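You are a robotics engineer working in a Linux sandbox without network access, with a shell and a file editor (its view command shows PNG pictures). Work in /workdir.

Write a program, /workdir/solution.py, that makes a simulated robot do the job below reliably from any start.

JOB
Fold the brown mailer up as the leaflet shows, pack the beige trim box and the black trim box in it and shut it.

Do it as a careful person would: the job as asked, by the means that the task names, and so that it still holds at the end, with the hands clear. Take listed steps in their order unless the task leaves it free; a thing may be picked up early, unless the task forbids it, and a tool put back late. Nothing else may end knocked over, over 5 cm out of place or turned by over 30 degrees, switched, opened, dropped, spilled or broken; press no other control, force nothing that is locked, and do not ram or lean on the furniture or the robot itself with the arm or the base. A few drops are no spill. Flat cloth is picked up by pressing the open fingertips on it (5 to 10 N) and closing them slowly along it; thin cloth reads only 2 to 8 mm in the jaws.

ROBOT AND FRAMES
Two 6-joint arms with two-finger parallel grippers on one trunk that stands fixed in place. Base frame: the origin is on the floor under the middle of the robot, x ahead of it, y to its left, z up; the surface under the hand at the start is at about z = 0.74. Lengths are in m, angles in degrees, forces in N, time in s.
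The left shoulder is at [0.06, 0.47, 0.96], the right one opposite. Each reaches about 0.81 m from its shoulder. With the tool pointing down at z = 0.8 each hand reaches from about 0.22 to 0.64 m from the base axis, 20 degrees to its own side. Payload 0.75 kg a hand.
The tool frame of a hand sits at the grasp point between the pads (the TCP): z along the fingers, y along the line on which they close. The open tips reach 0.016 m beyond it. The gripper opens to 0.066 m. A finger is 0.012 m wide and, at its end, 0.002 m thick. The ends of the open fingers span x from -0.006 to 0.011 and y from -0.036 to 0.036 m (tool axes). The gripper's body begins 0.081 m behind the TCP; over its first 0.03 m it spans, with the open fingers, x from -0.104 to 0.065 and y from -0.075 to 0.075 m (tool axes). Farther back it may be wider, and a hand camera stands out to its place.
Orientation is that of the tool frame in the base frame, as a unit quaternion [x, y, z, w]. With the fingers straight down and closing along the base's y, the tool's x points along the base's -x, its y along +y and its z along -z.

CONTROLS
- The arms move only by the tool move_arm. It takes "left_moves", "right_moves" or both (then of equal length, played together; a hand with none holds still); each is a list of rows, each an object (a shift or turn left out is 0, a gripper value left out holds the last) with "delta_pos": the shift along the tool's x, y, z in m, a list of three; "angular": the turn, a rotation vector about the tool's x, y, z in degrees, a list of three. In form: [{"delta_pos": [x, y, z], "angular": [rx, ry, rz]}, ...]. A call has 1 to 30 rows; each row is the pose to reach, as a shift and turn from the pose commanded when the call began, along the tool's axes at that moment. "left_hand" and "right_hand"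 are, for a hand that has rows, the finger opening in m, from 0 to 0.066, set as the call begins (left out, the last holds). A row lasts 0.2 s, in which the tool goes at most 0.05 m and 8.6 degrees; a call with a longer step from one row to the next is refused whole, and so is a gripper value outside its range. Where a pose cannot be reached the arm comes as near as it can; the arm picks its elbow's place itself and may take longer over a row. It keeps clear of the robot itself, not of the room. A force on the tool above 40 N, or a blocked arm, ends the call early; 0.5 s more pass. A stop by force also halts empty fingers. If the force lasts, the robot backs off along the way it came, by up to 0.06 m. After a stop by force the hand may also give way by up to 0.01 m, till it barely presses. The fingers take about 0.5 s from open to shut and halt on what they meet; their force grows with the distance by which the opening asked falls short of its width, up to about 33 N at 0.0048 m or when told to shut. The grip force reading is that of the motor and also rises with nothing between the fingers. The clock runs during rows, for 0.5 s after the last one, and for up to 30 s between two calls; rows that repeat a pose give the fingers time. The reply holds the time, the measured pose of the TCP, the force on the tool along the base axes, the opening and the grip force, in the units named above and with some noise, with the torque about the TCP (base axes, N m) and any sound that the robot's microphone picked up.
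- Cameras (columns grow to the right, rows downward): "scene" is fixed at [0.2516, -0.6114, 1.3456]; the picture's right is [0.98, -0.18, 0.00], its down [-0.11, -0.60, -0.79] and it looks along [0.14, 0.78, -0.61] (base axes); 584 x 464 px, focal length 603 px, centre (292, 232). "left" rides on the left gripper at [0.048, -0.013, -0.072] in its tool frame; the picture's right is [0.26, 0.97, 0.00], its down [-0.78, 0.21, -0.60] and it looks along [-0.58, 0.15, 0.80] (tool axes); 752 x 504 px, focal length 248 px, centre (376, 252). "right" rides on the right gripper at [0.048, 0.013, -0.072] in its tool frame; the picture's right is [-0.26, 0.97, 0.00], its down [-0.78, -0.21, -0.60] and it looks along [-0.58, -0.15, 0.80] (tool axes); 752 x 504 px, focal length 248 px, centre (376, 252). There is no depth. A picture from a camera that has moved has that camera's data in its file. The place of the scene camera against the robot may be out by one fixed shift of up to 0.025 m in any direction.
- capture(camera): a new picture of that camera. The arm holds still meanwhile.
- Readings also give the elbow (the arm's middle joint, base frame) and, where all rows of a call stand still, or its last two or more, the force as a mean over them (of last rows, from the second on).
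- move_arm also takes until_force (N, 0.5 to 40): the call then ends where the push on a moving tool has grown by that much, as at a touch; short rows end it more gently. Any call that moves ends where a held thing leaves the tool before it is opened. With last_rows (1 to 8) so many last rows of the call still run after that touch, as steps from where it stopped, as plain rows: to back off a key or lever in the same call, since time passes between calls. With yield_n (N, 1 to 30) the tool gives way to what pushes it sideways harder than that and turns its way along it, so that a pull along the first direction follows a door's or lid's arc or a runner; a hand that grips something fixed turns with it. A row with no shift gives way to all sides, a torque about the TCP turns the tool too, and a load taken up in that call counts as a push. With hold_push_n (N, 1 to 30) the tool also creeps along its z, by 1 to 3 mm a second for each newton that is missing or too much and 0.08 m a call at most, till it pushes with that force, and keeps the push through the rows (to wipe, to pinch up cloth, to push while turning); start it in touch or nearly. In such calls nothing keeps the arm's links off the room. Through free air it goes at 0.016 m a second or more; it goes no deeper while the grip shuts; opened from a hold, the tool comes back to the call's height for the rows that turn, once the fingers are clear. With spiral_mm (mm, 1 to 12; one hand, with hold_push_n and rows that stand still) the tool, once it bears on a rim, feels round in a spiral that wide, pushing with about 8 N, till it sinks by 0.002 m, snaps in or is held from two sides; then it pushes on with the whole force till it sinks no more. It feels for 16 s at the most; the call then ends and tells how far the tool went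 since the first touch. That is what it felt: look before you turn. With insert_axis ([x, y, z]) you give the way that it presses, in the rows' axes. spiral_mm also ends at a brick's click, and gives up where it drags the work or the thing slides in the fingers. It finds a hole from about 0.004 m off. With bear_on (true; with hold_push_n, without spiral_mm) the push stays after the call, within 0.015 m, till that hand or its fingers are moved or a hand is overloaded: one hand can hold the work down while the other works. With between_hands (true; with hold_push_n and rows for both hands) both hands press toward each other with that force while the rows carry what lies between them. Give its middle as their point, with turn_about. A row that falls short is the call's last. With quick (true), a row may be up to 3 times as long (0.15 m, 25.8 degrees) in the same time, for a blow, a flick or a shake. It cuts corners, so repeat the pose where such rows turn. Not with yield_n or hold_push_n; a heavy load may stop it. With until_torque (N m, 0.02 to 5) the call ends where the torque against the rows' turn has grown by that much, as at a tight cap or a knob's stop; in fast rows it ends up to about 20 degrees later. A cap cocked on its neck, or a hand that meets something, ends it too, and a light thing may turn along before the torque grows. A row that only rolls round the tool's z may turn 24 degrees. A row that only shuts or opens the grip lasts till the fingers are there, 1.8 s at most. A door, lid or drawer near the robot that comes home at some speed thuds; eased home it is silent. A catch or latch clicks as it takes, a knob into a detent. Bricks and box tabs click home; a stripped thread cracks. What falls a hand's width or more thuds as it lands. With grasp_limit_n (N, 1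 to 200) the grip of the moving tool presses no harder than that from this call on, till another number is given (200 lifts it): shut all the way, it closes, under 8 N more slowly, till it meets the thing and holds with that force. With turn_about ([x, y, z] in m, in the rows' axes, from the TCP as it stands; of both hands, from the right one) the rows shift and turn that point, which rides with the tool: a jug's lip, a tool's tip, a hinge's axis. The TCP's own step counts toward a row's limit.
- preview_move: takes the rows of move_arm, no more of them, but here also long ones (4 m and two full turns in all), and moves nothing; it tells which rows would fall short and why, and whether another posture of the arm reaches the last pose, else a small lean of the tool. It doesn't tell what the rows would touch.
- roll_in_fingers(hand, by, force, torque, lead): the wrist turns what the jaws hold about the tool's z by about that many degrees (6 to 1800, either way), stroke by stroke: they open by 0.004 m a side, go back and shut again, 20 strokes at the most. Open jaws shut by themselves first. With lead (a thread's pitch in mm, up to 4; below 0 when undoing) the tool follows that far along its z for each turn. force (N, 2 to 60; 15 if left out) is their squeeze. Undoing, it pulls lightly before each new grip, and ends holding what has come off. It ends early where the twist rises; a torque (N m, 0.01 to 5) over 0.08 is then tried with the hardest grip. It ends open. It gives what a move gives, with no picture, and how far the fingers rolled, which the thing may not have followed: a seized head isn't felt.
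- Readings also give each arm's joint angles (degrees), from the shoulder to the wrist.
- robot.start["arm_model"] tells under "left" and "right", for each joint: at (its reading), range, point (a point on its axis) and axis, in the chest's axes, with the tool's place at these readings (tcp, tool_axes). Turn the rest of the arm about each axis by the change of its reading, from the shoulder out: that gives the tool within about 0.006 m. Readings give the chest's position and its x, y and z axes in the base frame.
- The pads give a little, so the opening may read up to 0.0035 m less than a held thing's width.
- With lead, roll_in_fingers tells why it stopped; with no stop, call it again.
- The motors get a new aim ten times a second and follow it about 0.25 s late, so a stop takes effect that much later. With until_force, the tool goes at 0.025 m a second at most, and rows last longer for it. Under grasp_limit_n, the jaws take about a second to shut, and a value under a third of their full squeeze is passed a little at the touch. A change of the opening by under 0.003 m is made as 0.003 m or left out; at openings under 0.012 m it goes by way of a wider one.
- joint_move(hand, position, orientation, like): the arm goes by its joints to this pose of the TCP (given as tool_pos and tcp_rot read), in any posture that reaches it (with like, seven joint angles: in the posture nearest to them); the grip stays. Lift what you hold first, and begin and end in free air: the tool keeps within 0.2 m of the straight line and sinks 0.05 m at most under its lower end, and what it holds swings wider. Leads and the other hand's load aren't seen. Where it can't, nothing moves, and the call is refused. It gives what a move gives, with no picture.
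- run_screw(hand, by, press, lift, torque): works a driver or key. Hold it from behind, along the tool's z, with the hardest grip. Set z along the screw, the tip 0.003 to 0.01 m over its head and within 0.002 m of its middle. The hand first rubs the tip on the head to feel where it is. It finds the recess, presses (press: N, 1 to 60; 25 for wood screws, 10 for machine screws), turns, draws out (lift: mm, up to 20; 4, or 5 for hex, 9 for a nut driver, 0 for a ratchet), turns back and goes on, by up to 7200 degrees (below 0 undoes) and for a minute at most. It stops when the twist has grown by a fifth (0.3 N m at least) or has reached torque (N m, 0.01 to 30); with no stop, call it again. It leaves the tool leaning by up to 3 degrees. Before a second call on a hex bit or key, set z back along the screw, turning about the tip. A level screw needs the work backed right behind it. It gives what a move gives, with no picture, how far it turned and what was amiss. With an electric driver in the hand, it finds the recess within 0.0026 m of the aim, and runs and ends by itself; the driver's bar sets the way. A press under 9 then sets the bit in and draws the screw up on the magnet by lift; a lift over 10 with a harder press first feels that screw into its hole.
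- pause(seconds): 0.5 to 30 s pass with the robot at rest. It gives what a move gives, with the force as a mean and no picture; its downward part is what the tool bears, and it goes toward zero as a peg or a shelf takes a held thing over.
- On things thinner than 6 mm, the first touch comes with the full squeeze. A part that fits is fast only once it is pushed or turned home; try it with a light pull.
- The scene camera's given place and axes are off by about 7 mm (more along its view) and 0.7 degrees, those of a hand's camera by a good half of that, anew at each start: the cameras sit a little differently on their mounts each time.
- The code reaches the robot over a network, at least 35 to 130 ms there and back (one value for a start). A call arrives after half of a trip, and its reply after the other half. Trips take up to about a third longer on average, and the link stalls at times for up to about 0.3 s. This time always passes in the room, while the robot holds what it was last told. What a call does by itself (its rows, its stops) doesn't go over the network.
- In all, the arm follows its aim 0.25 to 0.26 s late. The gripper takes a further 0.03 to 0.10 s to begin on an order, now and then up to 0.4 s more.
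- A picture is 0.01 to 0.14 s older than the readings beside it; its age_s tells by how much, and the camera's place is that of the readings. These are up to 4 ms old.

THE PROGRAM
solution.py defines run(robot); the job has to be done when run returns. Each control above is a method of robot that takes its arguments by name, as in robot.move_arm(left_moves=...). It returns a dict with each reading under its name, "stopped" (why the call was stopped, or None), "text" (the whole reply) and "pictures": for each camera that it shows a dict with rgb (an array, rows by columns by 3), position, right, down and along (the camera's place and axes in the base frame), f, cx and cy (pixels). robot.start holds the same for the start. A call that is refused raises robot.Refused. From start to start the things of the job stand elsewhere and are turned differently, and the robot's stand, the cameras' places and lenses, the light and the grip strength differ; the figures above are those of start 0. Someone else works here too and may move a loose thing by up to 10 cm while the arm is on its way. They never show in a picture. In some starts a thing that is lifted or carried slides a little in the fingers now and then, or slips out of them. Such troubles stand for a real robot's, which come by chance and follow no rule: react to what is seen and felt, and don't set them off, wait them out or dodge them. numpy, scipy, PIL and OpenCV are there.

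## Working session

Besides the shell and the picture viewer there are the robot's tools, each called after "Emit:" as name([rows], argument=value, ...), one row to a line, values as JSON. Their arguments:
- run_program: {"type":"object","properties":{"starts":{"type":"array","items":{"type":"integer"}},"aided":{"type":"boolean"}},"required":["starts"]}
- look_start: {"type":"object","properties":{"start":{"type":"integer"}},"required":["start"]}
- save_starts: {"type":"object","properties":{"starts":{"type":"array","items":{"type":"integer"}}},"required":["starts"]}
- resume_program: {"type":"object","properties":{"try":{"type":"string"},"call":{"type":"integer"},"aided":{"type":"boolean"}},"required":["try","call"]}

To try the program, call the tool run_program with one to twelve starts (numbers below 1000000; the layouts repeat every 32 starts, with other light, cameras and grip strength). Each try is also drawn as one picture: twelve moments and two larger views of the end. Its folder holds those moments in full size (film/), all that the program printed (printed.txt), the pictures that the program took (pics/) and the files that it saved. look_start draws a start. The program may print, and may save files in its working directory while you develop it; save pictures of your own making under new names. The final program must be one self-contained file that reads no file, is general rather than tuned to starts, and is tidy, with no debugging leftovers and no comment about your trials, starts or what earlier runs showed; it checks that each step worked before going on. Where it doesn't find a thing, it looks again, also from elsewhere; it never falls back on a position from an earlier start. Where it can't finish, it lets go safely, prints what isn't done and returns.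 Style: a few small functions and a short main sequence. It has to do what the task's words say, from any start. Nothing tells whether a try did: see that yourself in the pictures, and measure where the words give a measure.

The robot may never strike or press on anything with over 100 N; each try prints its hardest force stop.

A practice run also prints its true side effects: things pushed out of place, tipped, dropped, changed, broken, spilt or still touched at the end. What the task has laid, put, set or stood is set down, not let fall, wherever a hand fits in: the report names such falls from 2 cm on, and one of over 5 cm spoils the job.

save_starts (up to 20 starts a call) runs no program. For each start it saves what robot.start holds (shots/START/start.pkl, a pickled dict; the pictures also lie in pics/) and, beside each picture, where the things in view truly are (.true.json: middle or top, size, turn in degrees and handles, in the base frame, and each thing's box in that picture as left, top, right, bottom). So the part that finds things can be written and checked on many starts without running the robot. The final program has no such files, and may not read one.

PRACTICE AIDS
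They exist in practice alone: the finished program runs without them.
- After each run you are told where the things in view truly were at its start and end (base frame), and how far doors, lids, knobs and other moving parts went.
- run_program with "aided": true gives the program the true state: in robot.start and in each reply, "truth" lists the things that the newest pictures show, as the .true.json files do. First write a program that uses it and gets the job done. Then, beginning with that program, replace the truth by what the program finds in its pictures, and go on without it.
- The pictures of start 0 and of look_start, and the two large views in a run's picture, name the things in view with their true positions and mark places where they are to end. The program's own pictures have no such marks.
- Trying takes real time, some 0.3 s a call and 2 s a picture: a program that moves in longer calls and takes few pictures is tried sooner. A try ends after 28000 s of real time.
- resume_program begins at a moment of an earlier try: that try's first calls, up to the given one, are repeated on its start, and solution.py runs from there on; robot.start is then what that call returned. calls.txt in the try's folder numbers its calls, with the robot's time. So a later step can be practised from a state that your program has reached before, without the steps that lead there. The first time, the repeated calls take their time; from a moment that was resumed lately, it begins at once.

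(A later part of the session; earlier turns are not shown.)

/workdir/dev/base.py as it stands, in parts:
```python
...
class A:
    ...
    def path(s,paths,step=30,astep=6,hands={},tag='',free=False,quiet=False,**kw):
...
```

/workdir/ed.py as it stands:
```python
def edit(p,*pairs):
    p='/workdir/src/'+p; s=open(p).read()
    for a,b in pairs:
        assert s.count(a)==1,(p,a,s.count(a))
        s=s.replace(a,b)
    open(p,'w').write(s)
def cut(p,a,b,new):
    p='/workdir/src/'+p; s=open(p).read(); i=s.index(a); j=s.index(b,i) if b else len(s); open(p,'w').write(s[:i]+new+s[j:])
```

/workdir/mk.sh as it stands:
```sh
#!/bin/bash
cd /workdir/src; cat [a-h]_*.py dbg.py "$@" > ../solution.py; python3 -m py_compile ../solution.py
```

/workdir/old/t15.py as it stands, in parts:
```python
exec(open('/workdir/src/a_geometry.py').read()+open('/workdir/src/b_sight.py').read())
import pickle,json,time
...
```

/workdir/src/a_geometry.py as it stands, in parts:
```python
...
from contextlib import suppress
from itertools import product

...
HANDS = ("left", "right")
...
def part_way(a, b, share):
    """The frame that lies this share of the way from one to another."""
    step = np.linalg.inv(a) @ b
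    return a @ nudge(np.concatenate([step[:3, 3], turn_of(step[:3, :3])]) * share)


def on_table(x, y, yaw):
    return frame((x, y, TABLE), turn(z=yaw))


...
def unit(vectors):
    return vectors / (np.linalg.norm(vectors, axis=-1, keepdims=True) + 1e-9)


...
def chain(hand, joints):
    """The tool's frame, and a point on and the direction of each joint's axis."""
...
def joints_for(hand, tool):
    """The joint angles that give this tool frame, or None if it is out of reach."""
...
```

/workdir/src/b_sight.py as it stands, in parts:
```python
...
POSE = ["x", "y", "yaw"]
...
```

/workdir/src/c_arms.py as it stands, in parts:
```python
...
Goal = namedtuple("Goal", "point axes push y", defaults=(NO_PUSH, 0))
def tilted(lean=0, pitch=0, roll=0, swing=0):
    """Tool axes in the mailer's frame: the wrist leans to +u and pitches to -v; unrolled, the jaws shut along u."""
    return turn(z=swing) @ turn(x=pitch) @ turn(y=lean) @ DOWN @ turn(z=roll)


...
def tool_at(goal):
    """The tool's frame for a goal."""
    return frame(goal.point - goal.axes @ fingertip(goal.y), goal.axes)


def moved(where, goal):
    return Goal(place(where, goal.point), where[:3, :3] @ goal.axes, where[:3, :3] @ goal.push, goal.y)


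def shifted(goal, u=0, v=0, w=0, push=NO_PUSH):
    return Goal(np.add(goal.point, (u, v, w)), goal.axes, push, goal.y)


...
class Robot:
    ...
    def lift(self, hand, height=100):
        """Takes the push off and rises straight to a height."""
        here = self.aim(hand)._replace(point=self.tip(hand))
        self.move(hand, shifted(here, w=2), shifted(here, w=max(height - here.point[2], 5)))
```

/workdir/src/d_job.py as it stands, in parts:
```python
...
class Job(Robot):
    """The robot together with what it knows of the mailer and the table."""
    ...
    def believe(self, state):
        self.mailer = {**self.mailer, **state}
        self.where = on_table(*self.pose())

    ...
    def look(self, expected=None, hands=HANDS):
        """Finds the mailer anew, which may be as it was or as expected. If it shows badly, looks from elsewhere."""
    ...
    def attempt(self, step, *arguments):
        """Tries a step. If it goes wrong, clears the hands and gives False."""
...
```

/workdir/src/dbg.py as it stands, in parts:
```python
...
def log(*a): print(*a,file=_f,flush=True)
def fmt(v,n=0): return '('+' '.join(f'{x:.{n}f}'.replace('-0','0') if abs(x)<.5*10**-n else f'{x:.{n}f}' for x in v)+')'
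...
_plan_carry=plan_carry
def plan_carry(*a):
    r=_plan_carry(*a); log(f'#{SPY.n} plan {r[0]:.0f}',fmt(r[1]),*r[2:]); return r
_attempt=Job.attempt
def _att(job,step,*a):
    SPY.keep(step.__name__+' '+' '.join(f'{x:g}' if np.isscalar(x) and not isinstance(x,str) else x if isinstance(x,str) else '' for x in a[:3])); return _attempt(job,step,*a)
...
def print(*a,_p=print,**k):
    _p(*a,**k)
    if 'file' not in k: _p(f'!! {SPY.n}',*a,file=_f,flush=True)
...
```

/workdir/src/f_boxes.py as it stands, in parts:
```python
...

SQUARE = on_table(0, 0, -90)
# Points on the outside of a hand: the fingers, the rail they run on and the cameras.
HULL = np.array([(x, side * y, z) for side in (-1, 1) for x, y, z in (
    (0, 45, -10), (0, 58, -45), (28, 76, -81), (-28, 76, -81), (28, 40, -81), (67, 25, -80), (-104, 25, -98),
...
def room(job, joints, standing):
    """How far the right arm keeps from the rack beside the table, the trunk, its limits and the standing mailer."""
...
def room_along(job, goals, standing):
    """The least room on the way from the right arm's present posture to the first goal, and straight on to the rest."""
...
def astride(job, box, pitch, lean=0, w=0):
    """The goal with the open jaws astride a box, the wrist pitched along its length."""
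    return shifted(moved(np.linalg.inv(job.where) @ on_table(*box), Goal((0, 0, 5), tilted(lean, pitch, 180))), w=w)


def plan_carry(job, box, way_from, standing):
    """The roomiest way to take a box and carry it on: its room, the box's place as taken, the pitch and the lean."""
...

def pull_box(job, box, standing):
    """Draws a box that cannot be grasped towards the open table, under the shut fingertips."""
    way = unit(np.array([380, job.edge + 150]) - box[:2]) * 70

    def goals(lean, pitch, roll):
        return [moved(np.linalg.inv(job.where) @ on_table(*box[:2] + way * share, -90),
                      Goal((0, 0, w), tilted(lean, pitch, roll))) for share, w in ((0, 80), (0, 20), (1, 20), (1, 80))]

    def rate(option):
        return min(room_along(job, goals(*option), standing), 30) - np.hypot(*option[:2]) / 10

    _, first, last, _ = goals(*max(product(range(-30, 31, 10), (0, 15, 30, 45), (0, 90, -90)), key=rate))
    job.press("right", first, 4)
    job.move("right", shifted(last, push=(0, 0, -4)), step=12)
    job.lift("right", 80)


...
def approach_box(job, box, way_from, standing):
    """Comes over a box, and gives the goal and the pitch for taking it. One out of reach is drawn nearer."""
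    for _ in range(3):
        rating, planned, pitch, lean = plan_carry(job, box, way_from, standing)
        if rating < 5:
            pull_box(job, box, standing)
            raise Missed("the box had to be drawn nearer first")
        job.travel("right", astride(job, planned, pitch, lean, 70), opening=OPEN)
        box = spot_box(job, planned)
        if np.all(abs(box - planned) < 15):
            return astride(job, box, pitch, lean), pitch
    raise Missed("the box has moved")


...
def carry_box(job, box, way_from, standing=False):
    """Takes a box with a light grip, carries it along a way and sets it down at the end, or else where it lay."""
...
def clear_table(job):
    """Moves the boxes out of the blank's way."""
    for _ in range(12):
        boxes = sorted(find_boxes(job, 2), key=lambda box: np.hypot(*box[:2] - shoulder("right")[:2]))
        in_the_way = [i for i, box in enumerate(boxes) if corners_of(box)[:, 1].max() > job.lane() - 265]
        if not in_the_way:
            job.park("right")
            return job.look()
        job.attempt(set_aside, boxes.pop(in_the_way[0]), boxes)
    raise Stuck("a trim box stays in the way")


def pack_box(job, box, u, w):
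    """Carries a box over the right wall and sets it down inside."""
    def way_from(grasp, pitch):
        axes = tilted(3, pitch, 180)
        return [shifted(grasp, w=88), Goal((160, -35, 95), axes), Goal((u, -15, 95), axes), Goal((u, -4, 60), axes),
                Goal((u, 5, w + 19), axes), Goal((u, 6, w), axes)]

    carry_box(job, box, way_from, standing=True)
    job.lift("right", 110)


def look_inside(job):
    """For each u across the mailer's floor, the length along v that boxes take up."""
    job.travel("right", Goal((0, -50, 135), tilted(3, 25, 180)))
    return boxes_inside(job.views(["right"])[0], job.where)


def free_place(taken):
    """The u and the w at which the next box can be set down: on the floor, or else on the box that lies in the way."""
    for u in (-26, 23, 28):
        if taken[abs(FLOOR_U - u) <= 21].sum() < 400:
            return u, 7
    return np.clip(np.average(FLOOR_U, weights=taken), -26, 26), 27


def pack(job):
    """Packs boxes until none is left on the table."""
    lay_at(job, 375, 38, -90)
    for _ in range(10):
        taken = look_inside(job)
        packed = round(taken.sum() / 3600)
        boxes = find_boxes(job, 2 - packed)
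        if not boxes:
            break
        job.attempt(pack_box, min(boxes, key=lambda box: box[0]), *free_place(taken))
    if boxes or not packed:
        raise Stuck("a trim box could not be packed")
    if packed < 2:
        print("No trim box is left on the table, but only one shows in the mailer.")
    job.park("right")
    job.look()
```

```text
truly, at the end (base frame, m): brown mailer right wall top middle [0.361, -0.003, 0.804], turned to 93.8 degrees (shut 90.0, open 0.0); brown mailer left wall top middle [0.365, 0.168, 0.805], turned to 90.1 degrees (shut 90.0, open 0.0); brown mailer right outer wall middle [0.36, -0.006, 0.773], turned to 89.6 degrees (shut 90.0, open 0.0); brown mailer left outer wall middle [0.365, 0.171, 0.773], turned to 89.6 degrees (shut 90.0, open 0.0); brown mailer right lid wing middle [0.362, 0.007, 0.779], turned to 93.5 degrees (shut 90.0, open 0.0); brown mailer right inner wall middle [0.361, 0.001, 0.773], turned to 85.5 degrees (shut 90.0, open 0.0); brown mailer left lid wing middle [0.366, 0.157, 0.779], turned to 95.3 degrees (shut 90.0, open 0.0); brown mailer left inner wall middle [0.365, 0.164, 0.774], turned to 89.3 degrees (shut 90.0, open 0.0); brown mailer lid middle [0.363, 0.083, 0.802], turned to 91.3 degrees (shut 90.0, open 0.0); brown mailer front wall middle [0.308, 0.084, 0.773], turned to 89.2 degrees (shut 90.0, open 0.0); brown mailer tuck flap middle [0.311, 0.084, 0.772], turned to 88.3 degrees (shut 90.0, open 0.0); brown mailer back wall middle [0.416, 0.081, 0.773], turned to 91.1 degrees (shut 90.0, open 0.0); leather swatch middle [0.323, 0.59, 0.758], turned -90.0 degrees; leather swatch middle [0.401, 0.59, 0.758], turned -90.0 degrees; swatch rest middle [0.44, 0.59, 0.748], turned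 -90.0 degrees; leather swatch middle [0.479, 0.59, 0.758], turned -90.0 degrees
truly, parts that move: brown mailer left outer wall turns from 90 (shut) to 0 (open) degrees: -0 at the start, -0.1 to 90.6 on the way, 89.6 at the end; brown mailer left front ear turns from 90 (shut) to 0 (open) degrees: -0 at the start, -17.2 to 164.1 on the way, 89.5 at the end; brown mailer front wall turns from 90 (shut) to 0 (open) degrees: 0 at the start, -0.1 to 142 on the way, 89.2 at the end; brown mailer left wall top turns from 90 (shut) to 0 (open) degrees: 0 at the start, -0.3 to 99 on the way, 90.1 at the end; brown mailer left back ear turns from 90 (shut) to 0 (open) degrees: 0 at the start, -27.9 to 167.1 on the way, 89.5 at the end; brown mailer left inner wall turns from 90 (shut) to 0 (open) degrees: 0 at the start, 0 to 109.9 on the way, 89.3 at the end; brown mailer back wall turns from 90 (shut) to 0 (open) degrees: -0 at the start, -0 to 148.2 on the way, 91.1 at the end; brown mailer right front ear turns from 90 (shut) to 0 (open) degrees: -0 at the start, -14.8 to 164.5 on the way, 89.5 at the end
The mailer is shut.

start 351: the program ran to its end; ended at 1583 s after 763 calls; force stops 0; side effects: none; picture: runs/121_start351/film.png
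truly, at the start (base frame, m): brown mailer middle [0.356, 0.139, 0.741], turned -114.0 degrees; trim box middle [0.288, -0.219, 0.75], turned -157.0 degrees; brown mailer inside top [0.36, 0.138, 0.743], turned -114.0 degrees; trim box middle [0.451, -0.151, 0.75], turned -96.0 degrees; brown mailer left outer wall middle [0.405, 0.249, 0.741], turned to -0.0 degrees (shut 90.0, open 0.0); brown mailer left front ear middle [0.324, 0.273, 0.741], turned to -0.0 degrees (shut 90.0, open 0.0); brown mailer right inner wall middle [0.279, -0.034, 0.741], turned to 0.0 degrees (shut 90.0, open 0.0); brown mailer left wall top middle [0.419, 0.281, 0.741], turned to 0.0 degrees (shut 90.0, open 0.0); brown mailer front wall middle [0.278, 0.174, 0.741], turned to 0.0 degrees (shut 90.0, open 0.0); brown mailer right wall top middle [0.293, -0.002, 0.741], turned to 0.0 degrees (shut 90.0, open 0.0); brown mailer left back ear middle [0.477, 0.204, 0.741], turned to 0.0 degrees (shut 90.0, open 0.0); brown mailer back wall middle [0.434, 0.104, 0.741], turned to -0.0 degrees (shut 90.0, open 0.0); brown mailer right back ear middle [0.389, 0.006, 0.741], turned to 0.0 degrees (shut 90.0, open 0.0); brown mailer left inner wall middle [0.433, 0.312, 0.741], turned to 0.0 degrees (shut 90.0, open 0.0); brown mailer right outer wall middle [0.307, 0.03, 0.741], turned to -0.0 degrees (shut 90.0, open 0.0); brown mailer right lid wing middle [0.47, -0.021, 0.741], turned to 0.0 degrees (shut 90.0, open 0.0)
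truly, at the end (base frame, m): brown mailer right wall top middle [0.372, -0.053, 0.805], turned to 89.6 degrees (shut 90.0, open 0.0); brown mailer left wall top middle [0.391, 0.116, 0.805], turned to 89.9 degrees (shut 90.0, open 0.0); brown mailer right outer wall middle [0.372, -0.057, 0.773], turned to 89.6 degrees (shut 90.0, open 0.0); brown mailer right lid wing middle [0.375, -0.042, 0.779], turned to 97.3 degrees (shut 90.0, open 0.0); brown mailer right inner wall middle [0.373, -0.049, 0.774], turned to 89.7 degrees (shut 90.0, open 0.0); brown mailer left outer wall middle [0.391, 0.119, 0.773], turned to 89.6 degrees (shut 90.0, open 0.0); brown mailer left lid wing middle [0.391, 0.106, 0.779], turned to 95.4 degrees (shut 90.0, open 0.0); brown mailer left inner wall middle [0.391, 0.112, 0.774], turned to 89.4 degrees (shut 90.0, open 0.0); brown mailer lid middle [0.382, 0.031, 0.802], turned to 91.3 degrees (shut 90.0, open 0.0); brown mailer front wall middle [0.328, 0.038, 0.773], turned to 89.3 degrees (shut 90.0, open 0.0); brown mailer tuck flap middle [0.331, 0.037, 0.772], turned to 88.3 degrees (shut 90.0, open 0.0); brown mailer back wall middle [0.435, 0.026, 0.773], turned to 91.1 degrees (shut 90.0, open 0.0); leather swatch middle [0.301, 0.54, 0.758], turned -90.0 degrees; leather swatch middle [0.223, 0.54, 0.758], turned -90.0 degrees; swatch rest middle [0.34, 0.54, 0.748], turned -90.0 degrees; medium strap bundle middle [0.59, -0.48, 0.978], turned 2.0 degrees
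truly, parts that move: brown mailer left outer wall turns from 90 (shut) to 0 (open) degrees: -0 at the start, -0.1 to 90.7 on the way, 89.6 at the end; brown mailer left front ear turns from 90 (shut) to 0 (open) degrees: -0 at the start, -18.3 to 164.7 on the way, 89.5 at the end; brown mailer right inner wall turns from 90 (shut) to 0 (open) degrees: 0 at the start, 0 to 110.7 on the way, 89.7 at the end; brown mailer left wall top turns from 90 (shut) to 0 (open) degrees: 0 at the start, -0.1 to 98.9 on the way, 89.9 at the end; brown mailer front wall turns from 90 (shut) to 0 (open) degrees: 0 at the start, 0 to 142.5 on the way, 89.3 at the end; brown mailer right wall top turns from 90 (shut) to 0 (open) degrees: 0 at the start, -0.1 to 93.2 on the way, 89.6 at the end; brown mailer left back ear turns from 90 (shut) to 0 (open) degrees: 0 at the start, -22.5 to 172 on the way, 89.5 at the end; brown mailer back wall turns from 90 (shut) to 0 (open) degrees: -0 at the start, -0 to 145.7 on the way, 91.1 at the end
The mailer is shut.
```

```bash
cd /workdir; cat > t20.py <<'E'
import glob,sys,time
exec(''.join(open(f).read() for f in sorted(glob.glob('/workdir/src/[a-h]_*.py'))))
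class R:
    def __init__(s):
        s.start=dict(pictures={h:dict(right=[1,0,0],down=[0,1,0],along=[0,0,1],position=[0,0,0]) for h in HANDS})
        for h in HANDS:
            q=np.array([40,0,100,0,50,0.]); t=chain(h,q)[0]
            s.start.update({h+'_tool_pos':t[:3,3]/1000,h+'_tcp_rot':Rotation.from_matrix(t[:3,:3]).as_quat(),h+'_joint angles':np.insert(q,2,0)})
job=Job(R()); job.believe(dict(x=372,y=38,yaw=-90))
job.arms['right'].joints=joints_for('right',tool_at(moved(SQUARE,Goal((150,325,260),tilted(0,35)))))
def way_from(grasp,pitch,u=23,w=7):
    axes = tilted(3, pitch, 180)
    return [shifted(grasp, w=88), Goal((160, -35, 95), axes), Goal((u, -15, 95), axes), Goal((u, -4, 60), axes),Goal((u, 5, w + 19), axes), Goal((u, 6, w), axes)]
if __name__=='__main__':
  for e in eval(sys.argv[1]):
    job.edge=e; print('edge',e,' columns x 260..540 step 40; each cell: ratings at yaw 0 45 90 135')
    for y in range(-100,e+20,-35):
        t=time.time(); print(y,' | '.join(' '.join(f'{max(plan_carry(job,np.array([x,y,a],float),way_from,True)[0],-9):2.0f}' for a in (0,45,90,135)) for x in range(260,541,40)),f'{(time.time()-t)/32:.1f}s',flush=True)
E
python t20.py "(-230,-280)" & python t20.py "(-330,)" > /tmp/o2; wait; cat /tmp/o2
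```

```text
edge -230  columns x 260..540 step 40; each cell: ratings at yaw 0 45 90 135
-100 14  0  9 24 | 24  3  1 17 | 17  3  3 15 | -9 -2 -1  8 | -9 -9 -6 -5 | -9 -9 -9 -9 | -9 -9 -9 -9 | -9 -9 -9 -9 0.1s
-135 17  0  9 24 | 24 20  1 17 | 17 24 24 21 | -9 11 16 14 | -9 -9  4 -1 | -9 -9 -9 -9 | -9 -9 -9 -9 | -9 -9 -9 -9 0.1s
-170 17  0 16 24 | 24 20  1 17 | 19 24 24 19 |  4 16 19 -1 | -9 -2  2 -3 | -9 -9 -3 -8 | -9 -9 -9 -9 | -9 -9 -9 -9 0.1s
-205 21  0 21 24 | 24 21  2 20 | 21 24 21  1 |  6 19 15 -3 | -9  4  0 -7 | -9  0 -3 -9 | -9 -6 -8 -9 | -9 -9 -9 -9 0.1s
edge -280  columns x 260..540 step 40; each cell: ratings at yaw 0 45 90 135
-100 14  0  9 24 | 24  3  1 17 | 17  3  3 15 | -9 -2 -1  8 | -9 -9 -6 -5 | -9 -9 -9 -9 | -9 -9 -9 -9 | -9 -9 -9 -9 0.1s
-135 17  0  9 24 | 24 20  1 17 | 17 24 24 21 | -9 11 16 14 | -9 -9  4 -1 | -9 -9 -9 -9 | -9 -9 -9 -9 | -9 -9 -9 -9 0.1s
-170 17  0 16 24 | 24 20  1 17 | 19 24 24 19 |  4 16 22  9 | -9 -2 11  1 | -9 -9  1 -8 | -9 -9 -9 -9 | -9 -9 -9 -9 0.1s
-205 21  0 21 24 | 24 21  2 24 | 24 24 24 11 | 15 21 21  3 | -9 16 17 -7 | -9  8 10 -9 | -9 -1  5 -9 | -9 -9  2 -9 0.1s
-240 21  0 21 24 | 24 21 17 24 | 24 24 21  9 | 14 20 16  2 | -2 20  0 -9 | -7 10  0 -9 | -9 -3 -3 -9 | -9 -9 -6 -9 0.1s
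edge -330  columns x 260..540 step 40; each cell: ratings at yaw 0 45 90 135
-100 14  0  9 24 | 24  3  1 17 | 17  3  3 15 | -9 -2 -1  8 | -9 -9 -6 -5 | -9 -9 -9 -9 | -9 -9 -9 -9 | -9 -9 -9 -9 0.1s
-135 17  0  9 24 | 24 20  1 17 | 17 24 24 21 | -9 11 16 14 | -9 -9  4 -1 | -9 -9 -9 -9 | -9 -9 -9 -9 | -9 -9 -9 -9 0.1s
-170 17  0 16 24 | 24 20  1 17 | 19 24 24 19 |  4 16 22  9 | -9 -2 11  1 | -9 -9  1 -8 | -9 -9 -9 -9 | -9 -9 -9 -9 0.1s
-205 21  0 21 24 | 24 21  2 24 | 24 24 24 11 | 15 21 24  3 | -9 16 21 -7 | -9  8 16 -9 | -9 -1  5 -9 | -9 -9  4 -9 0.1s
-240 21  0 21 24 | 24 21 17 24 | 24 24 21 18 | 18 24 21  2 | -2 23 24 -7 | -7 18 22 -9 | -9  2 16 -9 | -9 -0 13 -9 0.1s
-275 21  0 21 24 | 24 21 21 24 | 24 24 21 22 | 22 24 19 16 | 19 24 12 13 |  6 14 12  0 |  2  8 12 -9 |  4  2  9 -9 0.1s
```

View /workdir/runs/121_start347/film.png

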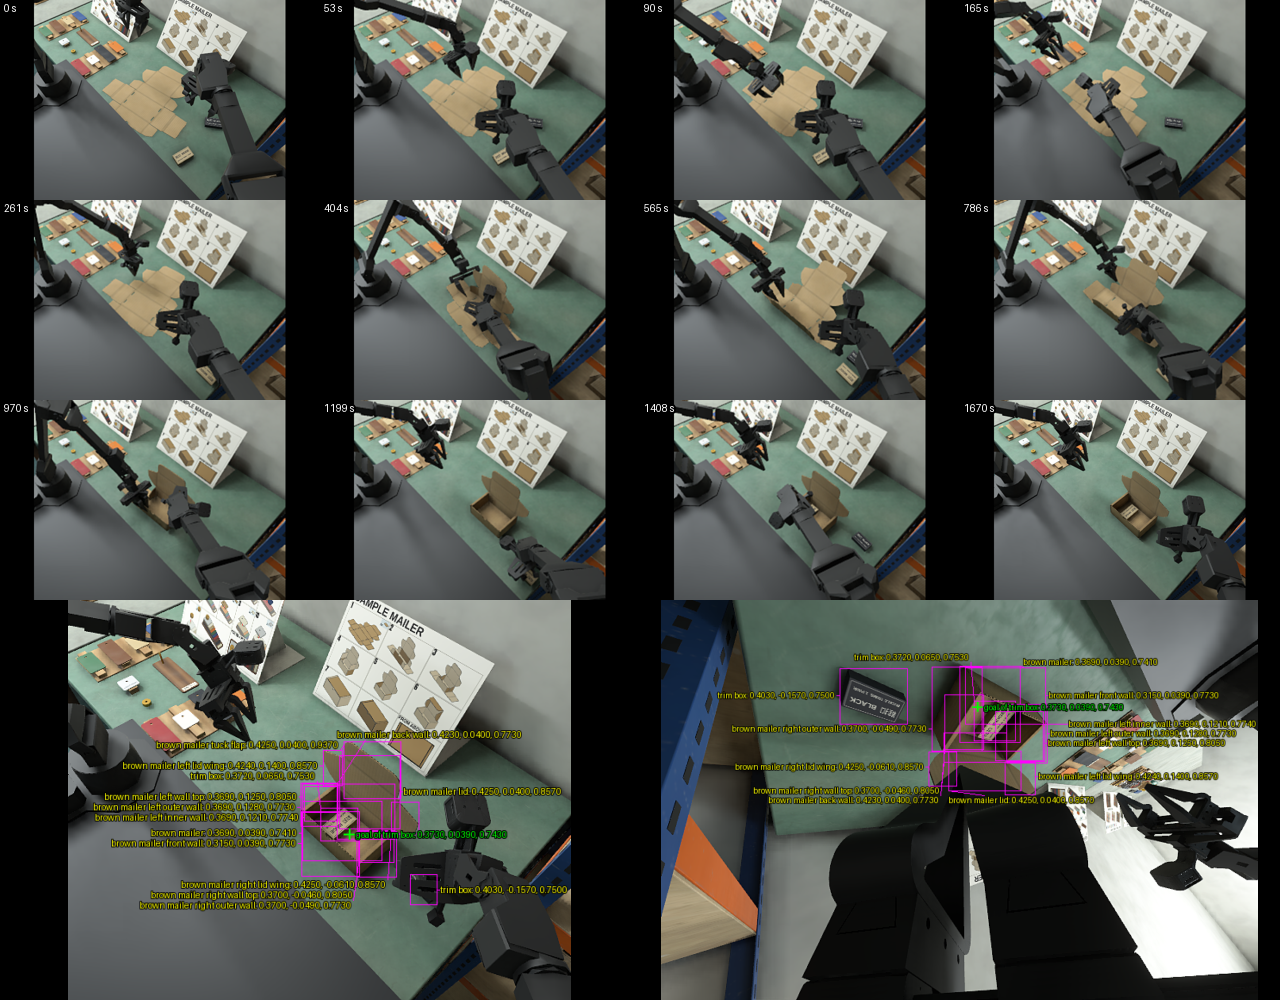

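```bash
cd /workdir; cat > t21.py <<'E'
exec(open('/workdir/t20.py').read().split("if __name__")[0])
def worst(x,y,wf,st): return min(plan_carry(job,np.array([x,y,a],float),wf,st)[0] for a in range(0,180,15))
if sys.argv[1]=='s':
  for e,m in ((-230,(372,38,-90)),(-230,(362,26,-94))):
    job.edge=e; job.believe(dict(zip(POSE,m))); print('standing',e,m,'x 305..365')
    for y in (-135,-150,-165,-180): print(y,*[f'{worst(x,y,way_from,True):3.0f}' for x in range(305,366,15)])
else:
  for e in (-230,-330,-430):
    job.edge=e; print('flat',e,'x 300..460')
    def wf(grasp,pitch): return [shifted(grasp, w=35)] + [astride(job, (350,e+50,180), pitch, 0, w) for w in (35, 15, 0)]
    for dy in (190,150,110,70): print(dy,*[f'{worst(x,e+dy,wf,False):3.0f}' for x in range(300,461,40)])
E
python t21.py s > /tmp/o1 & python t21.py f; wait; cat /tmp/o1
```

```text
flat -230 x 300..460
190  25  25  25 -13 -100
150  25  25  25  25  -5
110  22  25  25  24  22
70  13  23  22  15   7
flat -330 x 300..460
190  25  25  25  25  25
150  25  25  25  25  25
110  22  25  25  25  25
70  13  22  22  22  22
flat -430 x 300..460
190  25  25  25  25  25
150  25  25  25  25  25
110  22  25  25  25  25
70  13  22  22  22  22
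standing -230 (372, 38, -90) x 305..365
-135   4  15  11  -2 -17
-150   4  15  11  -2 -17
-165   5  15  11  -2 -17
-180   5  12  11  -2 -17
standing -230 (362, 26, -94) x 305..365
-135   4   7  -4 -14 -21
-150   4   8  -3 -14 -21
-165   4   9  -4 -17 -24
-180   4   8  -5 -18 -23
```

```bash
cd /workdir; cat > t22.py <<'E'
exec(open('/workdir/t20.py').read().split("if __name__")[0])
job.edge=-280
for m in ((372,38,-90),(362,26,-94)):
  job.believe(dict(zip(POSE,m)))
  for x in (300,320,335,350,365):
    print(m,x,*[f'{plan_carry(job,np.array([x,-165,a],float),way_from,True)[0]:3.0f}' for a in range(0,180,10)])
job.believe(dict(x=372,y=38,yaw=-90))
for yaw in (10,20,160,170):
  for flip in (0,180):
    box=np.array([350,-165,yaw+flip],float); goals=[astride(job,box,13,0,w) for w in (70,0)]; goals+=way_from(goals[-1],13)[:3]
    tools=[tool_at(moved(job.where,g)) for g in goals]
    J=[[joints_for('right',part_way(a,b,s)) for s in np.linspace(0,1,9)] for a,b in zip(tools,tools[1:])]
    print(yaw+flip,'travel',round(min(room(job,q,True) for q in np.linspace(job.arms['right'].joints,J[0][0],12))),[round(min(room(job,q,True) for q in js)) for js in J],'q6',[round(js[0][5]) for js in J])
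E
python t22.py
```

```text
(372, 38, -90) 300  24  24  24  24  24  15   9   3   0   1   9   6   6  10  17  24  24  24
(372, 38, -90) 320  24  24  24  24  24  24  21  18  17  18  17  18  15  11  15  17  24  24
(372, 38, -90) 335  21  21  24  24  24  24  24  24  24  24  24  21  17  21  12  11  17  17
(372, 38, -90) 350  15  21  21  21  21  22  24  24  24  24  24  23  21  21   7  -2  15  14
(372, 38, -90) 365  10   8  17  18  21  21  21  22  24  24  24  24  21  21   2 -17   3   7
(362, 26, -94) 300  24  24  24  24  24  15   9   3   0   1   0   0   5  10   9  17  19  22
(362, 26, -94) 320  21  21  21  21  23  24  21  18  17  18  17  18  15  11  15   9  14  13
(362, 26, -94) 335   7  15  20  19  19  21  21  23  24  24  24  21  17  21  12  -4   3  10
(362, 26, -94) 350  -0   2  10  14  12  17  16  16  18  20  23  22  21  21   7 -17  -0  -1
(362, 26, -94) 365  -6  -8  -1   4   8  11  11  14  15  20  15  19  17  16   2 -24 -12  -7
10 travel 0 [0, 0, -11, 24] q6 [109, 104, 111, -116]
190 travel 9 [9, 9, 9, 24] q6 [-43, -41, -44, -116]
20 travel 4 [7, 7, -3, 24] q6 [99, 94, 100, -116]
200 travel 17 [19, 19, 19, 24] q6 [-51, -49, -52, -116]
160 travel -1 [1, 1, 1, 24] q6 [-19, -18, -19, -116]
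340 travel 28 [21, 21, -11, 24] q6 [146, 142, 147, -116]
170 travel 15 [23, 23, 14, 24] q6 [-27, -26, -27, -116]
350 travel 16 [26, 26, -11, 24] q6 [133, 128, 134, -116]
```

```bash
cd /workdir; cp -r src src_bak6; cat > /tmp/e.py <<'E'
import sys; sys.path.insert(0,'/workdir')
from ed import *
cut('f_boxes.py','def pull_box(','    def goals(lean','''def roomy_spot(job, box, way_from, standing):
    """The x and the y, near a box and not too near the table's edge, at which it could well be grasped."""
    def worth(spot):
        there = min(plan_carry(job, np.append(spot, box[2] + by), way_from, standing)[0] for by in (-12, 12))
        return min(there, 16) + (spot[1] - np.hypot(*spot - box[:2])) / 25

    return max(product(range(305, 386, 20), job.edge + np.array([70, 95, 120, 150])), key=worth)


def pull_box(job, box, spot, standing):
    """Draws a box towards a spot, under the shut fingertips."""
    way = unit(spot - box[:2]) * min(np.hypot(*spot - box[:2]) + 8, 80)

''')
edit('f_boxes.py',('''        if rating < 5:
            pull_box(job, box, standing)
''','''        if rating < LEAST_ROOM:
            pull_box(job, box, roomy_spot(job, box, way_from, standing), standing)
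'''),('SQUARE = on_table(0, 0, -90)\n','SQUARE = on_table(0, 0, -90)\nLEAST_ROOM = 5\n'),
('''        job.attempt(pack_box, min(boxes, key=lambda box: box[0]), *free_place(taken))
''','''        box = min(boxes, key=lambda box: (plan_carry(job, box, way_in, True)[0] < LEAST_ROOM, box[0]))
        if not job.attempt(pack_box, box, *free_place(taken)):
            job.look()
'''),('''    for _ in range(10):
        taken''','''    for _ in range(16):
        taken'''),('for _ in range(12):\n        boxes = sorted','for _ in range(16):\n        boxes = sorted'))
cut('f_boxes.py','def pack_box(','def look_inside','''def way_in(grasp, pitch, u=0, w=7):
    """The way from a grasp over the right wall and down to a place in the mailer."""
    axes = tilted(3, pitch, 180)
    return [shifted(grasp, w=88), Goal((160, -35, 95), axes), Goal((u, -15, 95), axes), Goal((u, -4, 60), axes),
            Goal((u, 5, w + 19), axes), Goal((u, 6, w), axes)]


def pack_box(job, box, u, w):
    carry_box(job, box, partial(way_in, u=u, w=w), standing=True)
    job.lift("right", 110)


''')
edit('a_geometry.py',('from itertools','from functools import partial\nfrom itertools'))
edit('dbg.py',("r=_plan_carry(*a); log(f'#{SPY.n} plan {r[0]:.0f}',fmt(r[1]),*r[2:]); return r","r=_plan_carry(*a)\n    if sys._getframe(1).f_code.co_name=='approach_box': log(f'#{SPY.n} plan {r[0]:.0f}',fmt(r[1]),*r[2:])\n    return r"))
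E
python /tmp/e.py; cat > t23.py <<'E'
exec(open('/workdir/t20.py').read().split("if __name__")[0])
# simulate: random boxes, pulls that cover 80 % of the way and turn the box a little
rng=np.random.default_rng(int(sys.argv[1])); out=[]
while len(out)<22:
    job.edge=float(rng.choice([-230,-280,-330,-380])); job.believe(dict(x=375+rng.uniform(-14,14),y=38+rng.uniform(-13,13),yaw=-90+rng.uniform(-4,4)))
    box=np.array([rng.uniform(240,520),rng.uniform(job.edge+35,-110),rng.uniform(0,180)]); b0=box.copy(); n=0; least=99
    while plan_carry(job,box,way_in,True)[0]<5 and n<7:
        spot=roomy_spot(job,box,way_in,True); way=unit(spot-box[:2])*min(np.hypot(*spot-box[:2])+8,80)
        def goals(lean,pitch,roll): return [moved(np.linalg.inv(job.where) @ on_table(*box[:2] + way * share, -90),Goal((0, 0, w), tilted(lean, pitch, roll))) for share, w in ((0, 80), (0, 20), (1, 20), (1, 80))]
        least=min(least,max(room_along(job,goals(*o),True) for o in product(range(-30, 31, 10), (0, 15, 30, 45), (0, 90, -90))))
        box=box+[*way*.85,rng.uniform(-12,12)]; n+=1
    if n: out.append(f'{n}/{least:.0f}'+(str((job.edge,b0.round(),box.round())) if n>3 or least<0 else ''))
print(*out)
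E
python t23.py 1 & python t23.py 2; wait
```

```text
1/28 3/5 2/21 1/23 2/17 1/28 1/25 1/17 1/28 1/28 1/22 1/18 1/19 1/24 2/28 1/20 1/24 3/12 2/19 1/27 2/20 2/0
1/23 2/-2(-280.0, array([ 509., -147.,   97.]), array([ 387., -130.,   84.])) 2/17 1/18 3/15 1/14 1/17 3/-7(-280.0, array([ 512., -140.,  142.]), array([ 326., -130.,  161.])) 1/23 3/11 1/12 3/9 1/8 1/18 2/17 1/28 1/17 1/15 2/17 1/28 1/17 2/-1(-280.0, array([ 509., -158.,   50.]), array([ 376., -132.,   48.]))
```

```bash
cd /workdir; ./mk.sh x1.py
```

```text
(no output)
```

Emit:
run_program(starts=[347,342,344,324], aided=true)

```text
start 347: the program ran to its end; ended at 1675 s after 821 calls; force stops 0; side effects: none; picture: runs/122_start347/film.png
truly, at the start (base frame, m): brown mailer middle [0.31, 0.184, 0.741], turned -79.0 degrees; trim box middle [0.27, -0.117, 0.75], turned -12.0 degrees; brown mailer inside top [0.313, 0.185, 0.743], turned -79.0 degrees; trim box middle [0.479, -0.106, 0.75], turned -52.0 degrees; brown mailer right inner wall middle [0.344, -0.002, 0.741], turned to 0.0 degrees (shut 90.0, open 0.0); brown mailer right wall top middle [0.338, 0.032, 0.741], turned to 0.0 degrees (shut 90.0, open 0.0); brown mailer right outer wall middle [0.332, 0.066, 0.741], turned to -0.0 degrees (shut 90.0, open 0.0); brown mailer left back ear middle [0.372, 0.307, 0.741], turned to 0.0 degrees (shut 90.0, open 0.0); brown mailer right front ear middle [0.247, 0.062, 0.741], turned to -0.0 degrees (shut 90.0, open 0.0); brown mailer left lid wing middle [0.458, 0.314, 0.741], turned to 0.0 degrees (shut 90.0, open 0.0); brown mailer right back ear middle [0.412, 0.093, 0.741], turned to 0.0 degrees (shut 90.0, open 0.0); brown mailer back wall middle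 [0.394, 0.2, 0.741], turned to -0.0 degrees (shut 90.0, open 0.0); brown mailer left outer wall middle [0.288, 0.302, 0.741], turned to -0.0 degrees (shut 90.0, open 0.0); brown mailer left wall top middle [0.281, 0.337, 0.741], turned to 0.0 degrees (shut 90.0, open 0.0); brown mailer lid middle [0.476, 0.215, 0.741], turned to -0.0 degrees (shut 90.0, open 0.0); brown mailer left inner wall middle [0.275, 0.37, 0.741], turned to 0.0 degrees (shut 90.0, open 0.0)
truly, at the end (base frame, m): brown mailer right wall top middle [0.362, 0.005, 0.805], turned to 89.2 degrees (shut 90.0, open 0.0); brown mailer left wall top middle [0.371, 0.175, 0.805], turned to 90.2 degrees (shut 90.0, open 0.0); brown mailer right outer wall middle [0.362, 0.001, 0.773], turned to 89.6 degrees (shut 90.0, open 0.0); brown mailer right lid wing middle [0.364, 0.016, 0.779], turned to 97.6 degrees (shut 90.0, open 0.0); brown mailer left outer wall middle [0.371, 0.178, 0.773], turned to 89.6 degrees (shut 90.0, open 0.0); brown mailer right inner wall middle [0.362, 0.009, 0.774], turned to 90.1 degrees (shut 90.0, open 0.0); brown mailer left lid wing middle [0.371, 0.164, 0.779], turned to 95.6 degrees (shut 90.0, open 0.0); brown mailer left inner wall middle [0.371, 0.171, 0.774], turned to 89.2 degrees (shut 90.0, open 0.0); brown mailer lid middle [0.367, 0.09, 0.802], turned to 91.3 degrees (shut 90.0, open 0.0); brown mailer front wall middle [0.312, 0.093, 0.773], turned to 89.3 degrees (shut 90.0, open 0.0); brown mailer back wall middle [0.42, 0.087, 0.773], turned to 91.1 degrees (shut 90.0, open 0.0); leather swatch middle [0.301, 0.59, 0.758], turned -90.0 degrees; leather swatch middle [0.223, 0.59, 0.758], turned -90.0 degrees; leather swatch middle [0.379, 0.59, 0.758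], turned -90.0 degrees; swatch rest middle [0.34, 0.59, 0.748], turned -90.0 degrees; leather swatch middle [0.457, 0.59, 0.758], turned -90.0 degrees
truly, parts that move: brown mailer right inner wall turns from 90 (shut) to 0 (open) degrees: 0 at the start, 0 to 107 on the way, 90.1 at the end; brown mailer right wall top turns from 90 (shut) to 0 (open) degrees: 0 at the start, 0 to 91.4 on the way, 89.2 at the end; brown mailer right outer wall turns from 90 (shut) to 0 (open) degrees: -0 at the start, -0.1 to 90.9 on the way, 89.6 at the end; brown mailer left back ear turns from 90 (shut) to 0 (open) degrees: 0 at the start, -24 to 171.4 on the way, 89.5 at the end; brown mailer right front ear turns from 90 (shut) to 0 (open) degrees: -0 at the start, -13.3 to 165.2 on the way, 89.9 at the end; brown mailer left lid wing turns from 90 (shut) to 0 (open) degrees: 0 at the start, 0 to 166.8 on the way, 95.6 at the end; brown mailer right back ear turns from 90 (shut) to 0 (open) degrees: 0 at the start, -23.3 to 166.1 on the way, 89.9 at the end; brown mailer back wall turns from 90 (shut) to 0 (open) degrees: -0 at the start, -0 to 146.4 on the way, 91.1 at the end
pack_box: the box is not in the jaws
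done

start 342: the program ran to its end; ended at 1578 s after 736 calls; force stops 0; side effects: none; picture: runs/122_start342/film.png
truly, at the start (base frame, m): brown mailer middle [0.342, 0.136, 0.741], turned -69.0 degrees; trim box middle [0.319, -0.121, 0.75], turned 74.0 degrees; brown mailer inside top [0.346, 0.137, 0.743], turned -69.0 degrees; trim box middle [0.507, -0.18, 0.75], turned 139.0 degrees; brown mailer right inner wall middle [0.408, -0.041, 0.741], turned to 0.0 degrees (shut 90.0, open 0.0); brown mailer back wall middle [0.422, 0.166, 0.741], turned to -0.0 degrees (shut 90.0, open 0.0); brown mailer right wall top middle [0.396, -0.009, 0.741], turned to 0.0 degrees (shut 90.0, open 0.0); brown mailer left back ear middle [0.383, 0.267, 0.741], turned to 0.0 degrees (shut 90.0, open 0.0); brown mailer left outer wall middle [0.3, 0.248, 0.741], turned to -0.0 degrees (shut 90.0, open 0.0); brown mailer left wall top middle [0.288, 0.281, 0.741], turned to 0.0 degrees (shut 90.0, open 0.0); brown mailer right front ear middle [0.301, 0.004, 0.741], turned to -0.0 degrees (shut 90.0, open 0.0); brown mailer right outer wall middle [0.384, 0.023, 0.741], turned to -0.0 degrees (shut 90.0, open 0.0); brown mailer lid middle [0.501, 0.195, 0.741], turned to -0.0 degrees (shut 90.0, open 0.0); brown mailer left lid wing middle [0.466, 0.289, 0.741], turned to 0.0 degrees (shut 90.0, open 0.0); brown mailer front wall middle [0.262, 0.106, 0.741], turned to 0.0 degrees (shut 90.0, open 0.0); brown mailer left front ear middle [0.225, 0.208, 0.741], turned to -0.0 degrees (shut 90.0, open 0.0)
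truly, at the end (base frame, m): brown mailer right wall top middle [0.368, -0.01, 0.804], turned to 94.9 degrees (shut 90.0, open 0.0); brown mailer left wall top middle [0.382, 0.16, 0.805], turned to 88.3 degrees (shut 90.0, open 0.0); brown mailer right outer wall middle [0.368, -0.013, 0.773], turned to 89.6 degrees (shut 90.0, open 0.0); brown mailer right lid wing middle [0.37, 0.001, 0.779], turned to 97.0 degrees (shut 90.0, open 0.0); brown mailer right inner wall middle [0.369, -0.006, 0.773], turned to 85.3 degrees (shut 90.0, open 0.0); brown mailer left outer wall middle [0.382, 0.163, 0.773], turned to 89.6 degrees (shut 90.0, open 0.0); brown mailer left inner wall middle [0.381, 0.156, 0.774], turned to 91.1 degrees (shut 90.0, open 0.0); brown mailer left lid wing middle [0.382, 0.147, 0.78], turned to 101.4 degrees (shut 90.0, open 0.0); brown mailer lid middle [0.375, 0.075, 0.802], turned to 91.4 degrees (shut 90.0, open 0.0); brown mailer front wall middle [0.321, 0.08, 0.773], turned to 89.3 degrees (shut 90.0, open 0.0); brown mailer tuck flap middle [0.324, 0.079, 0.772], turned to 88.2 degrees (shut 90.0, open 0.0); brown mailer back wall middle [0.428, 0.071, 0.773], turned to 91.1 degrees (shut 90.0, open 0.0); leather swatch middle [0.301, 0.59, 0.758], turned -90.0 degrees; leather swatch middle [0.223, 0.59, 0.758], turned -90.0 degrees; leather swatch middle [0.379, 0.59, 0.758], turned -90.0 degrees; swatch rest middle [0.34, 0.59, 0.748], turned -90.0 degrees
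truly, parts that move: brown mailer right inner wall turns from 90 (shut) to 0 (open) degrees: 0 at the start, 0 to 106.8 on the way, 85.3 at the end; brown mailer back wall turns from 90 (shut) to 0 (open) degrees: -0 at the start, -0 to 146.5 on the way, 91.1 at the end; brown mailer right wall top turns from 90 (shut) to 0 (open) degrees: 0 at the start, -0.1 to 97.5 on the way, 94.9 at the end; brown mailer left back ear turns from 90 (shut) to 0 (open) degrees: 0 at the start, -24.4 to 169.6 on the way, 89.5 at the end; brown mailer left outer wall turns from 90 (shut) to 0 (open) degrees: -0 at the start, -0.1 to 90.7 on the way, 89.6 at the end; brown mailer left wall top turns from 90 (shut) to 0 (open) degrees: 0 at the start, -0.2 to 99 on the way, 88.3 at the end; brown mailer right front ear turns from 90 (shut) to 0 (open) degrees: -0 at the start, -13.1 to 165 on the way, 89.5 at the end; brown mailer right outer wall turns from 90 (shut) to 0 (open) degrees: -0 at the start, -0.1 to 91 on the way, 89.6 at the end
done

start 344: the program ran to its end; ended at 1669 s after 801 calls; force stops 0; side effects: none; picture: runs/122_start344/film.png
truly, at the start (base frame, m): brown mailer middle [0.327, 0.186, 0.741], turned -81.0 degrees; trim box middle [0.351, -0.182, 0.75], turned -160.0 degrees; brown mailer inside top [0.331, 0.187, 0.743], turned -81.0 degrees; trim box middle [0.54, 0.016, 0.75], turned 161.0 degrees; brown mailer right inner wall middle [0.356, 0.0, 0.741], turned to 0.0 degrees (shut 90.0, open 0.0); brown mailer right wall top middle [0.351, 0.033, 0.741], turned to 0.0 degrees (shut 90.0, open 0.0); brown mailer right outer wall middle [0.345, 0.068, 0.741], turned to -0.0 degrees (shut 90.0, open 0.0); brown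 mailer back wall middle [0.411, 0.2, 0.741], turned to -0.0 degrees (shut 90.0, open 0.0); brown mailer right front ear middle [0.261, 0.066, 0.741], turned to -0.0 degrees (shut 90.0, open 0.0); brown mailer left back ear middle [0.393, 0.307, 0.741], turned to 0.0 degrees (shut 90.0, open 0.0); brown mailer left outer wall middle [0.308, 0.305, 0.741], turned to -0.0 degrees (shut 90.0, open 0.0); brown mailer right back ear middle [0.427, 0.092, 0.741], turned to 0.0 degrees (shut 90.0, open 0.0); brown mailer front wall middle [0.243, 0.173, 0.741], turned to 0.0 degrees (shut 90.0, open 0.0); brown mailer left wall top middle [0.302, 0.339, 0.741], turned to 0.0 degrees (shut 90.0, open 0.0); brown mailer lid middle [0.494, 0.213, 0.741], turned to -0.0 degrees (shut 90.0, open 0.0); brown mailer left front ear middle [0.227, 0.281, 0.741], turned to -0.0 degrees (shut 90.0, open 0.0)
truly, at the end (base frame, m): brown mailer right wall top middle [0.37, 0.003, 0.804], turned to 91.8 degrees (shut 90.0, open 0.0); brown mailer left wall top middle [0.382, 0.173, 0.804], turned to 91.1 degrees (shut 90.0, open 0.0); brown mailer right outer wall middle [0.37, 0.0, 0.773], turned to 89.6 degrees (shut 90.0, open 0.0); brown mailer left outer wall middle [0.382, 0.176, 0.773], turned to 89.6 degrees (shut 90.0, open 0.0); brown mailer right lid wing middle [0.372, 0.014, 0.779], turned to 96.6 degrees (shut 90.0, open 0.0); brown mailer right inner wall middle [0.371, 0.007, 0.773], turned to 87.5 degrees (shut 90.0, open 0.0); brown mailer left inner wall middle [0.382, 0.169, 0.773], turned to 88.3 degrees (shut 90.0, open 0.0); brown mailer left lid wing middle [0.382, 0.16, 0.78], turned to 101.7 degrees (shut 90.0, open 0.0); brown mailer lid middle [0.377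, 0.088, 0.802], turned to 91.4 degrees (shut 90.0, open 0.0); brown mailer front wall middle [0.322, 0.092, 0.773], turned to 89.3 degrees (shut 90.0, open 0.0); brown mailer tuck flap middle [0.325, 0.092, 0.772], turned to 88.2 degrees (shut 90.0, open 0.0); brown mailer back wall middle [0.429, 0.084, 0.773], turned to 91.1 degrees (shut 90.0, open 0.0); leather swatch middle [0.273, 0.59, 0.758], turned -90.0 degrees; leather swatch middle [0.351, 0.59, 0.758], turned -90.0 degrees; swatch rest middle [0.39, 0.59, 0.748], turned -90.0 degrees; leather swatch middle [0.429, 0.59, 0.758], turned -90.0 degrees
truly, parts that move: brown mailer right inner wall turns from 90 (shut) to 0 (open) degrees: 0 at the start, 0 to 110.8 on the way, 87.5 at the end; brown mailer right wall top turns from 90 (shut) to 0 (open) degrees: 0 at the start, -0.1 to 97.5 on the way, 91.8 at the end; brown mailer right outer wall turns from 90 (shut) to 0 (open) degrees: -0 at the start, -0.1 to 90.9 on the way, 89.6 at the end; brown mailer back wall turns from 90 (shut) to 0 (open) degrees: -0 at the start, -0 to 146.7 on the way, 91.1 at the end; brown mailer right front ear turns from 90 (shut) to 0 (open) degrees: -0 at the start, -16.7 to 164 on the way, 89.8 at the end; brown mailer left back ear turns from 90 (shut) to 0 (open) degrees: 0 at the start, -25 to 168.6 on the way, 89.5 at the end; brown mailer left outer wall turns from 90 (shut) to 0 (open) degrees: -0 at the start, -0.1 to 90.7 on the way, 89.6 at the end; brown mailer right back ear turns from 90 (shut) to 0 (open) degrees: 0 at the start, -24.4 to 160.8 on the way, 89.8 at the end
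set_aside: the box had to be drawn nearer first
done

start 324: the program ran to its end; ended at 1540 s after 741 calls; force stops 0; side effects: none; picture: runs/122_start324/film.png
truly, at the start (base frame, m): brown mailer middle [0.288, 0.056, 0.741], turned -59.0 degrees; trim box middle [0.534, -0.176, 0.75], turned 15.0 degrees; brown mailer inside top [0.292, 0.058, 0.743], turned -59.0 degrees; trim box middle [0.293, -0.234, 0.75], turned 121.0 degrees; brown mailer lid middle [0.434, 0.142, 0.741], turned to -0.0 degrees (shut 90.0, open 0.0); brown mailer back wall middle [0.362, 0.099, 0.741], turned to -0.0 degrees (shut 90.0, open 0.0); brown mailer left lid wing middle [0.383, 0.228, 0.741], turned to 0.0 degrees (shut 90.0, open 0.0); brown mailer left back ear middle [0.305, 0.192, 0.741], turned to 0.0 degrees (shut 90.0, open 0.0); brown mailer tuck flap middle [0.503, 0.183, 0.741], turned to -0.0 degrees (shut 90.0, open 0.0); brown mailer right lid wing middle [0.485, 0.056, 0.741], turned to 0.0 degrees (shut 90.0, open 0.0); brown mailer right back ear middle [0.416, 0.005, 0.741], turned to 0.0 degrees (shut 90.0, open 0.0); brown mailer left outer wall middle [0.227, 0.159, 0.741], turned to -0.0 degrees (shut 90.0, open 0.0); brown mailer right outer wall middle [0.349, -0.048, 0.741], turned to -0.0 degrees (shut 90.0, open 0.0); brown mailer left wall top middle [0.209, 0.189, 0.741], turned to 0.0 degrees (shut 90.0, open 0.0); brown mailer right wall top middle [0.367, -0.078, 0.741], turned to 0.0 degrees (shut 90.0, open 0.0); brown mailer front wall middle [0.215, 0.012, 0.741], turned to 0.0 degrees (shut 90.0, open 0.0)
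truly, at the end (base frame, m): brown mailer right wall top middle [0.379, -0.051, 0.804], turned to 91.6 degrees (shut 90.0, open 0.0); brown mailer left wall top middle [0.381, 0.12, 0.805], turned to 90.0 degrees (shut 90.0, open 0.0); brown mailer right outer wall middle [0.378, -0.054, 0.773], turned to 89.6 degrees (shut 90.0, open 0.0); brown mailer right lid wing middle [0.38, -0.039, 0.779], turned to 98.0 degrees (shut 90.0, open 0.0); brown mailer right inner wall middle [0.379, -0.047, 0.773], turned to 87.8 degrees (shut 90.0, open 0.0); brown mailer left outer wall middle [0.381, 0.123, 0.773], turned to 89.6 degrees (shut 90.0, open 0.0); brown mailer left lid wing middle [0.382, 0.109, 0.779], turned to 96.7 degrees (shut 90.0, open 0.0); brown mailer left inner wall middle [0.381, 0.116, 0.774], turned to 89.3 degrees (shut 90.0, open 0.0); brown mailer lid middle [0.38, 0.034, 0.802], turned to 91.3 degrees (shut 90.0, open 0.0); brown mailer front wall middle [0.325, 0.035, 0.773], turned to 89.3 degrees (shut 90.0, open 0.0); brown mailer tuck flap middle [0.328, 0.035, 0.772], turned to 88.3 degrees (shut 90.0, open 0.0); brown mailer back wall middle [0.433, 0.034, 0.773], turned to 91.1 degrees (shut 90.0, open 0.0); leather swatch middle [0.301, 0.54, 0.758], turned -90.0 degrees; leather swatch middle [0.223, 0.54, 0.758], turned -90.0 degrees; leather swatch middle [0.379, 0.54, 0.758], turned -90.0 degrees; swatch rest middle [0.34, 0.54, 0.748], turned -90.0 degrees
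truly, parts that move: brown mailer lid turns from 90 (shut) to 0 (open) degrees: -0 at the start, -7.8 to 91.3 on the way, 91.3 at the end; brown mailer back wall turns from 90 (shut) to 0 (open) degrees: -0 at the start, -0 to 148.3 on the way, 91.1 at the end; brown mailer left lid wing turns from 90 (shut) to 0 (open) degrees: 0 at the start, 0 to 167.7 on the way, 96.7 at the end; brown mailer left back ear turns from 90 (shut) to 0 (open) degrees: 0 at the start, -28.1 to 166.9 on the way, 89.5 at the end; brown mailer tuck flap turns from 90 (shut) to 0 (open) degrees: -0 at the start, -1.6 to 115.6 on the way, 88.3 at the end; brown mailer right lid wing turns from 90 (shut) to 0 (open) degrees: 0 at the start, 0 to 169.2 on the way, 98 at the end; brown mailer right back ear turns from 90 (shut) to 0 (open) degrees: 0 at the start, -27.8 to 162.5 on the way, 89.5 at the end; brown mailer left outer wall turns from 90 (shut) to 0 (open) degrees: -0 at the start, -0.1 to 90.7 on the way, 89.6 at the end
done
```

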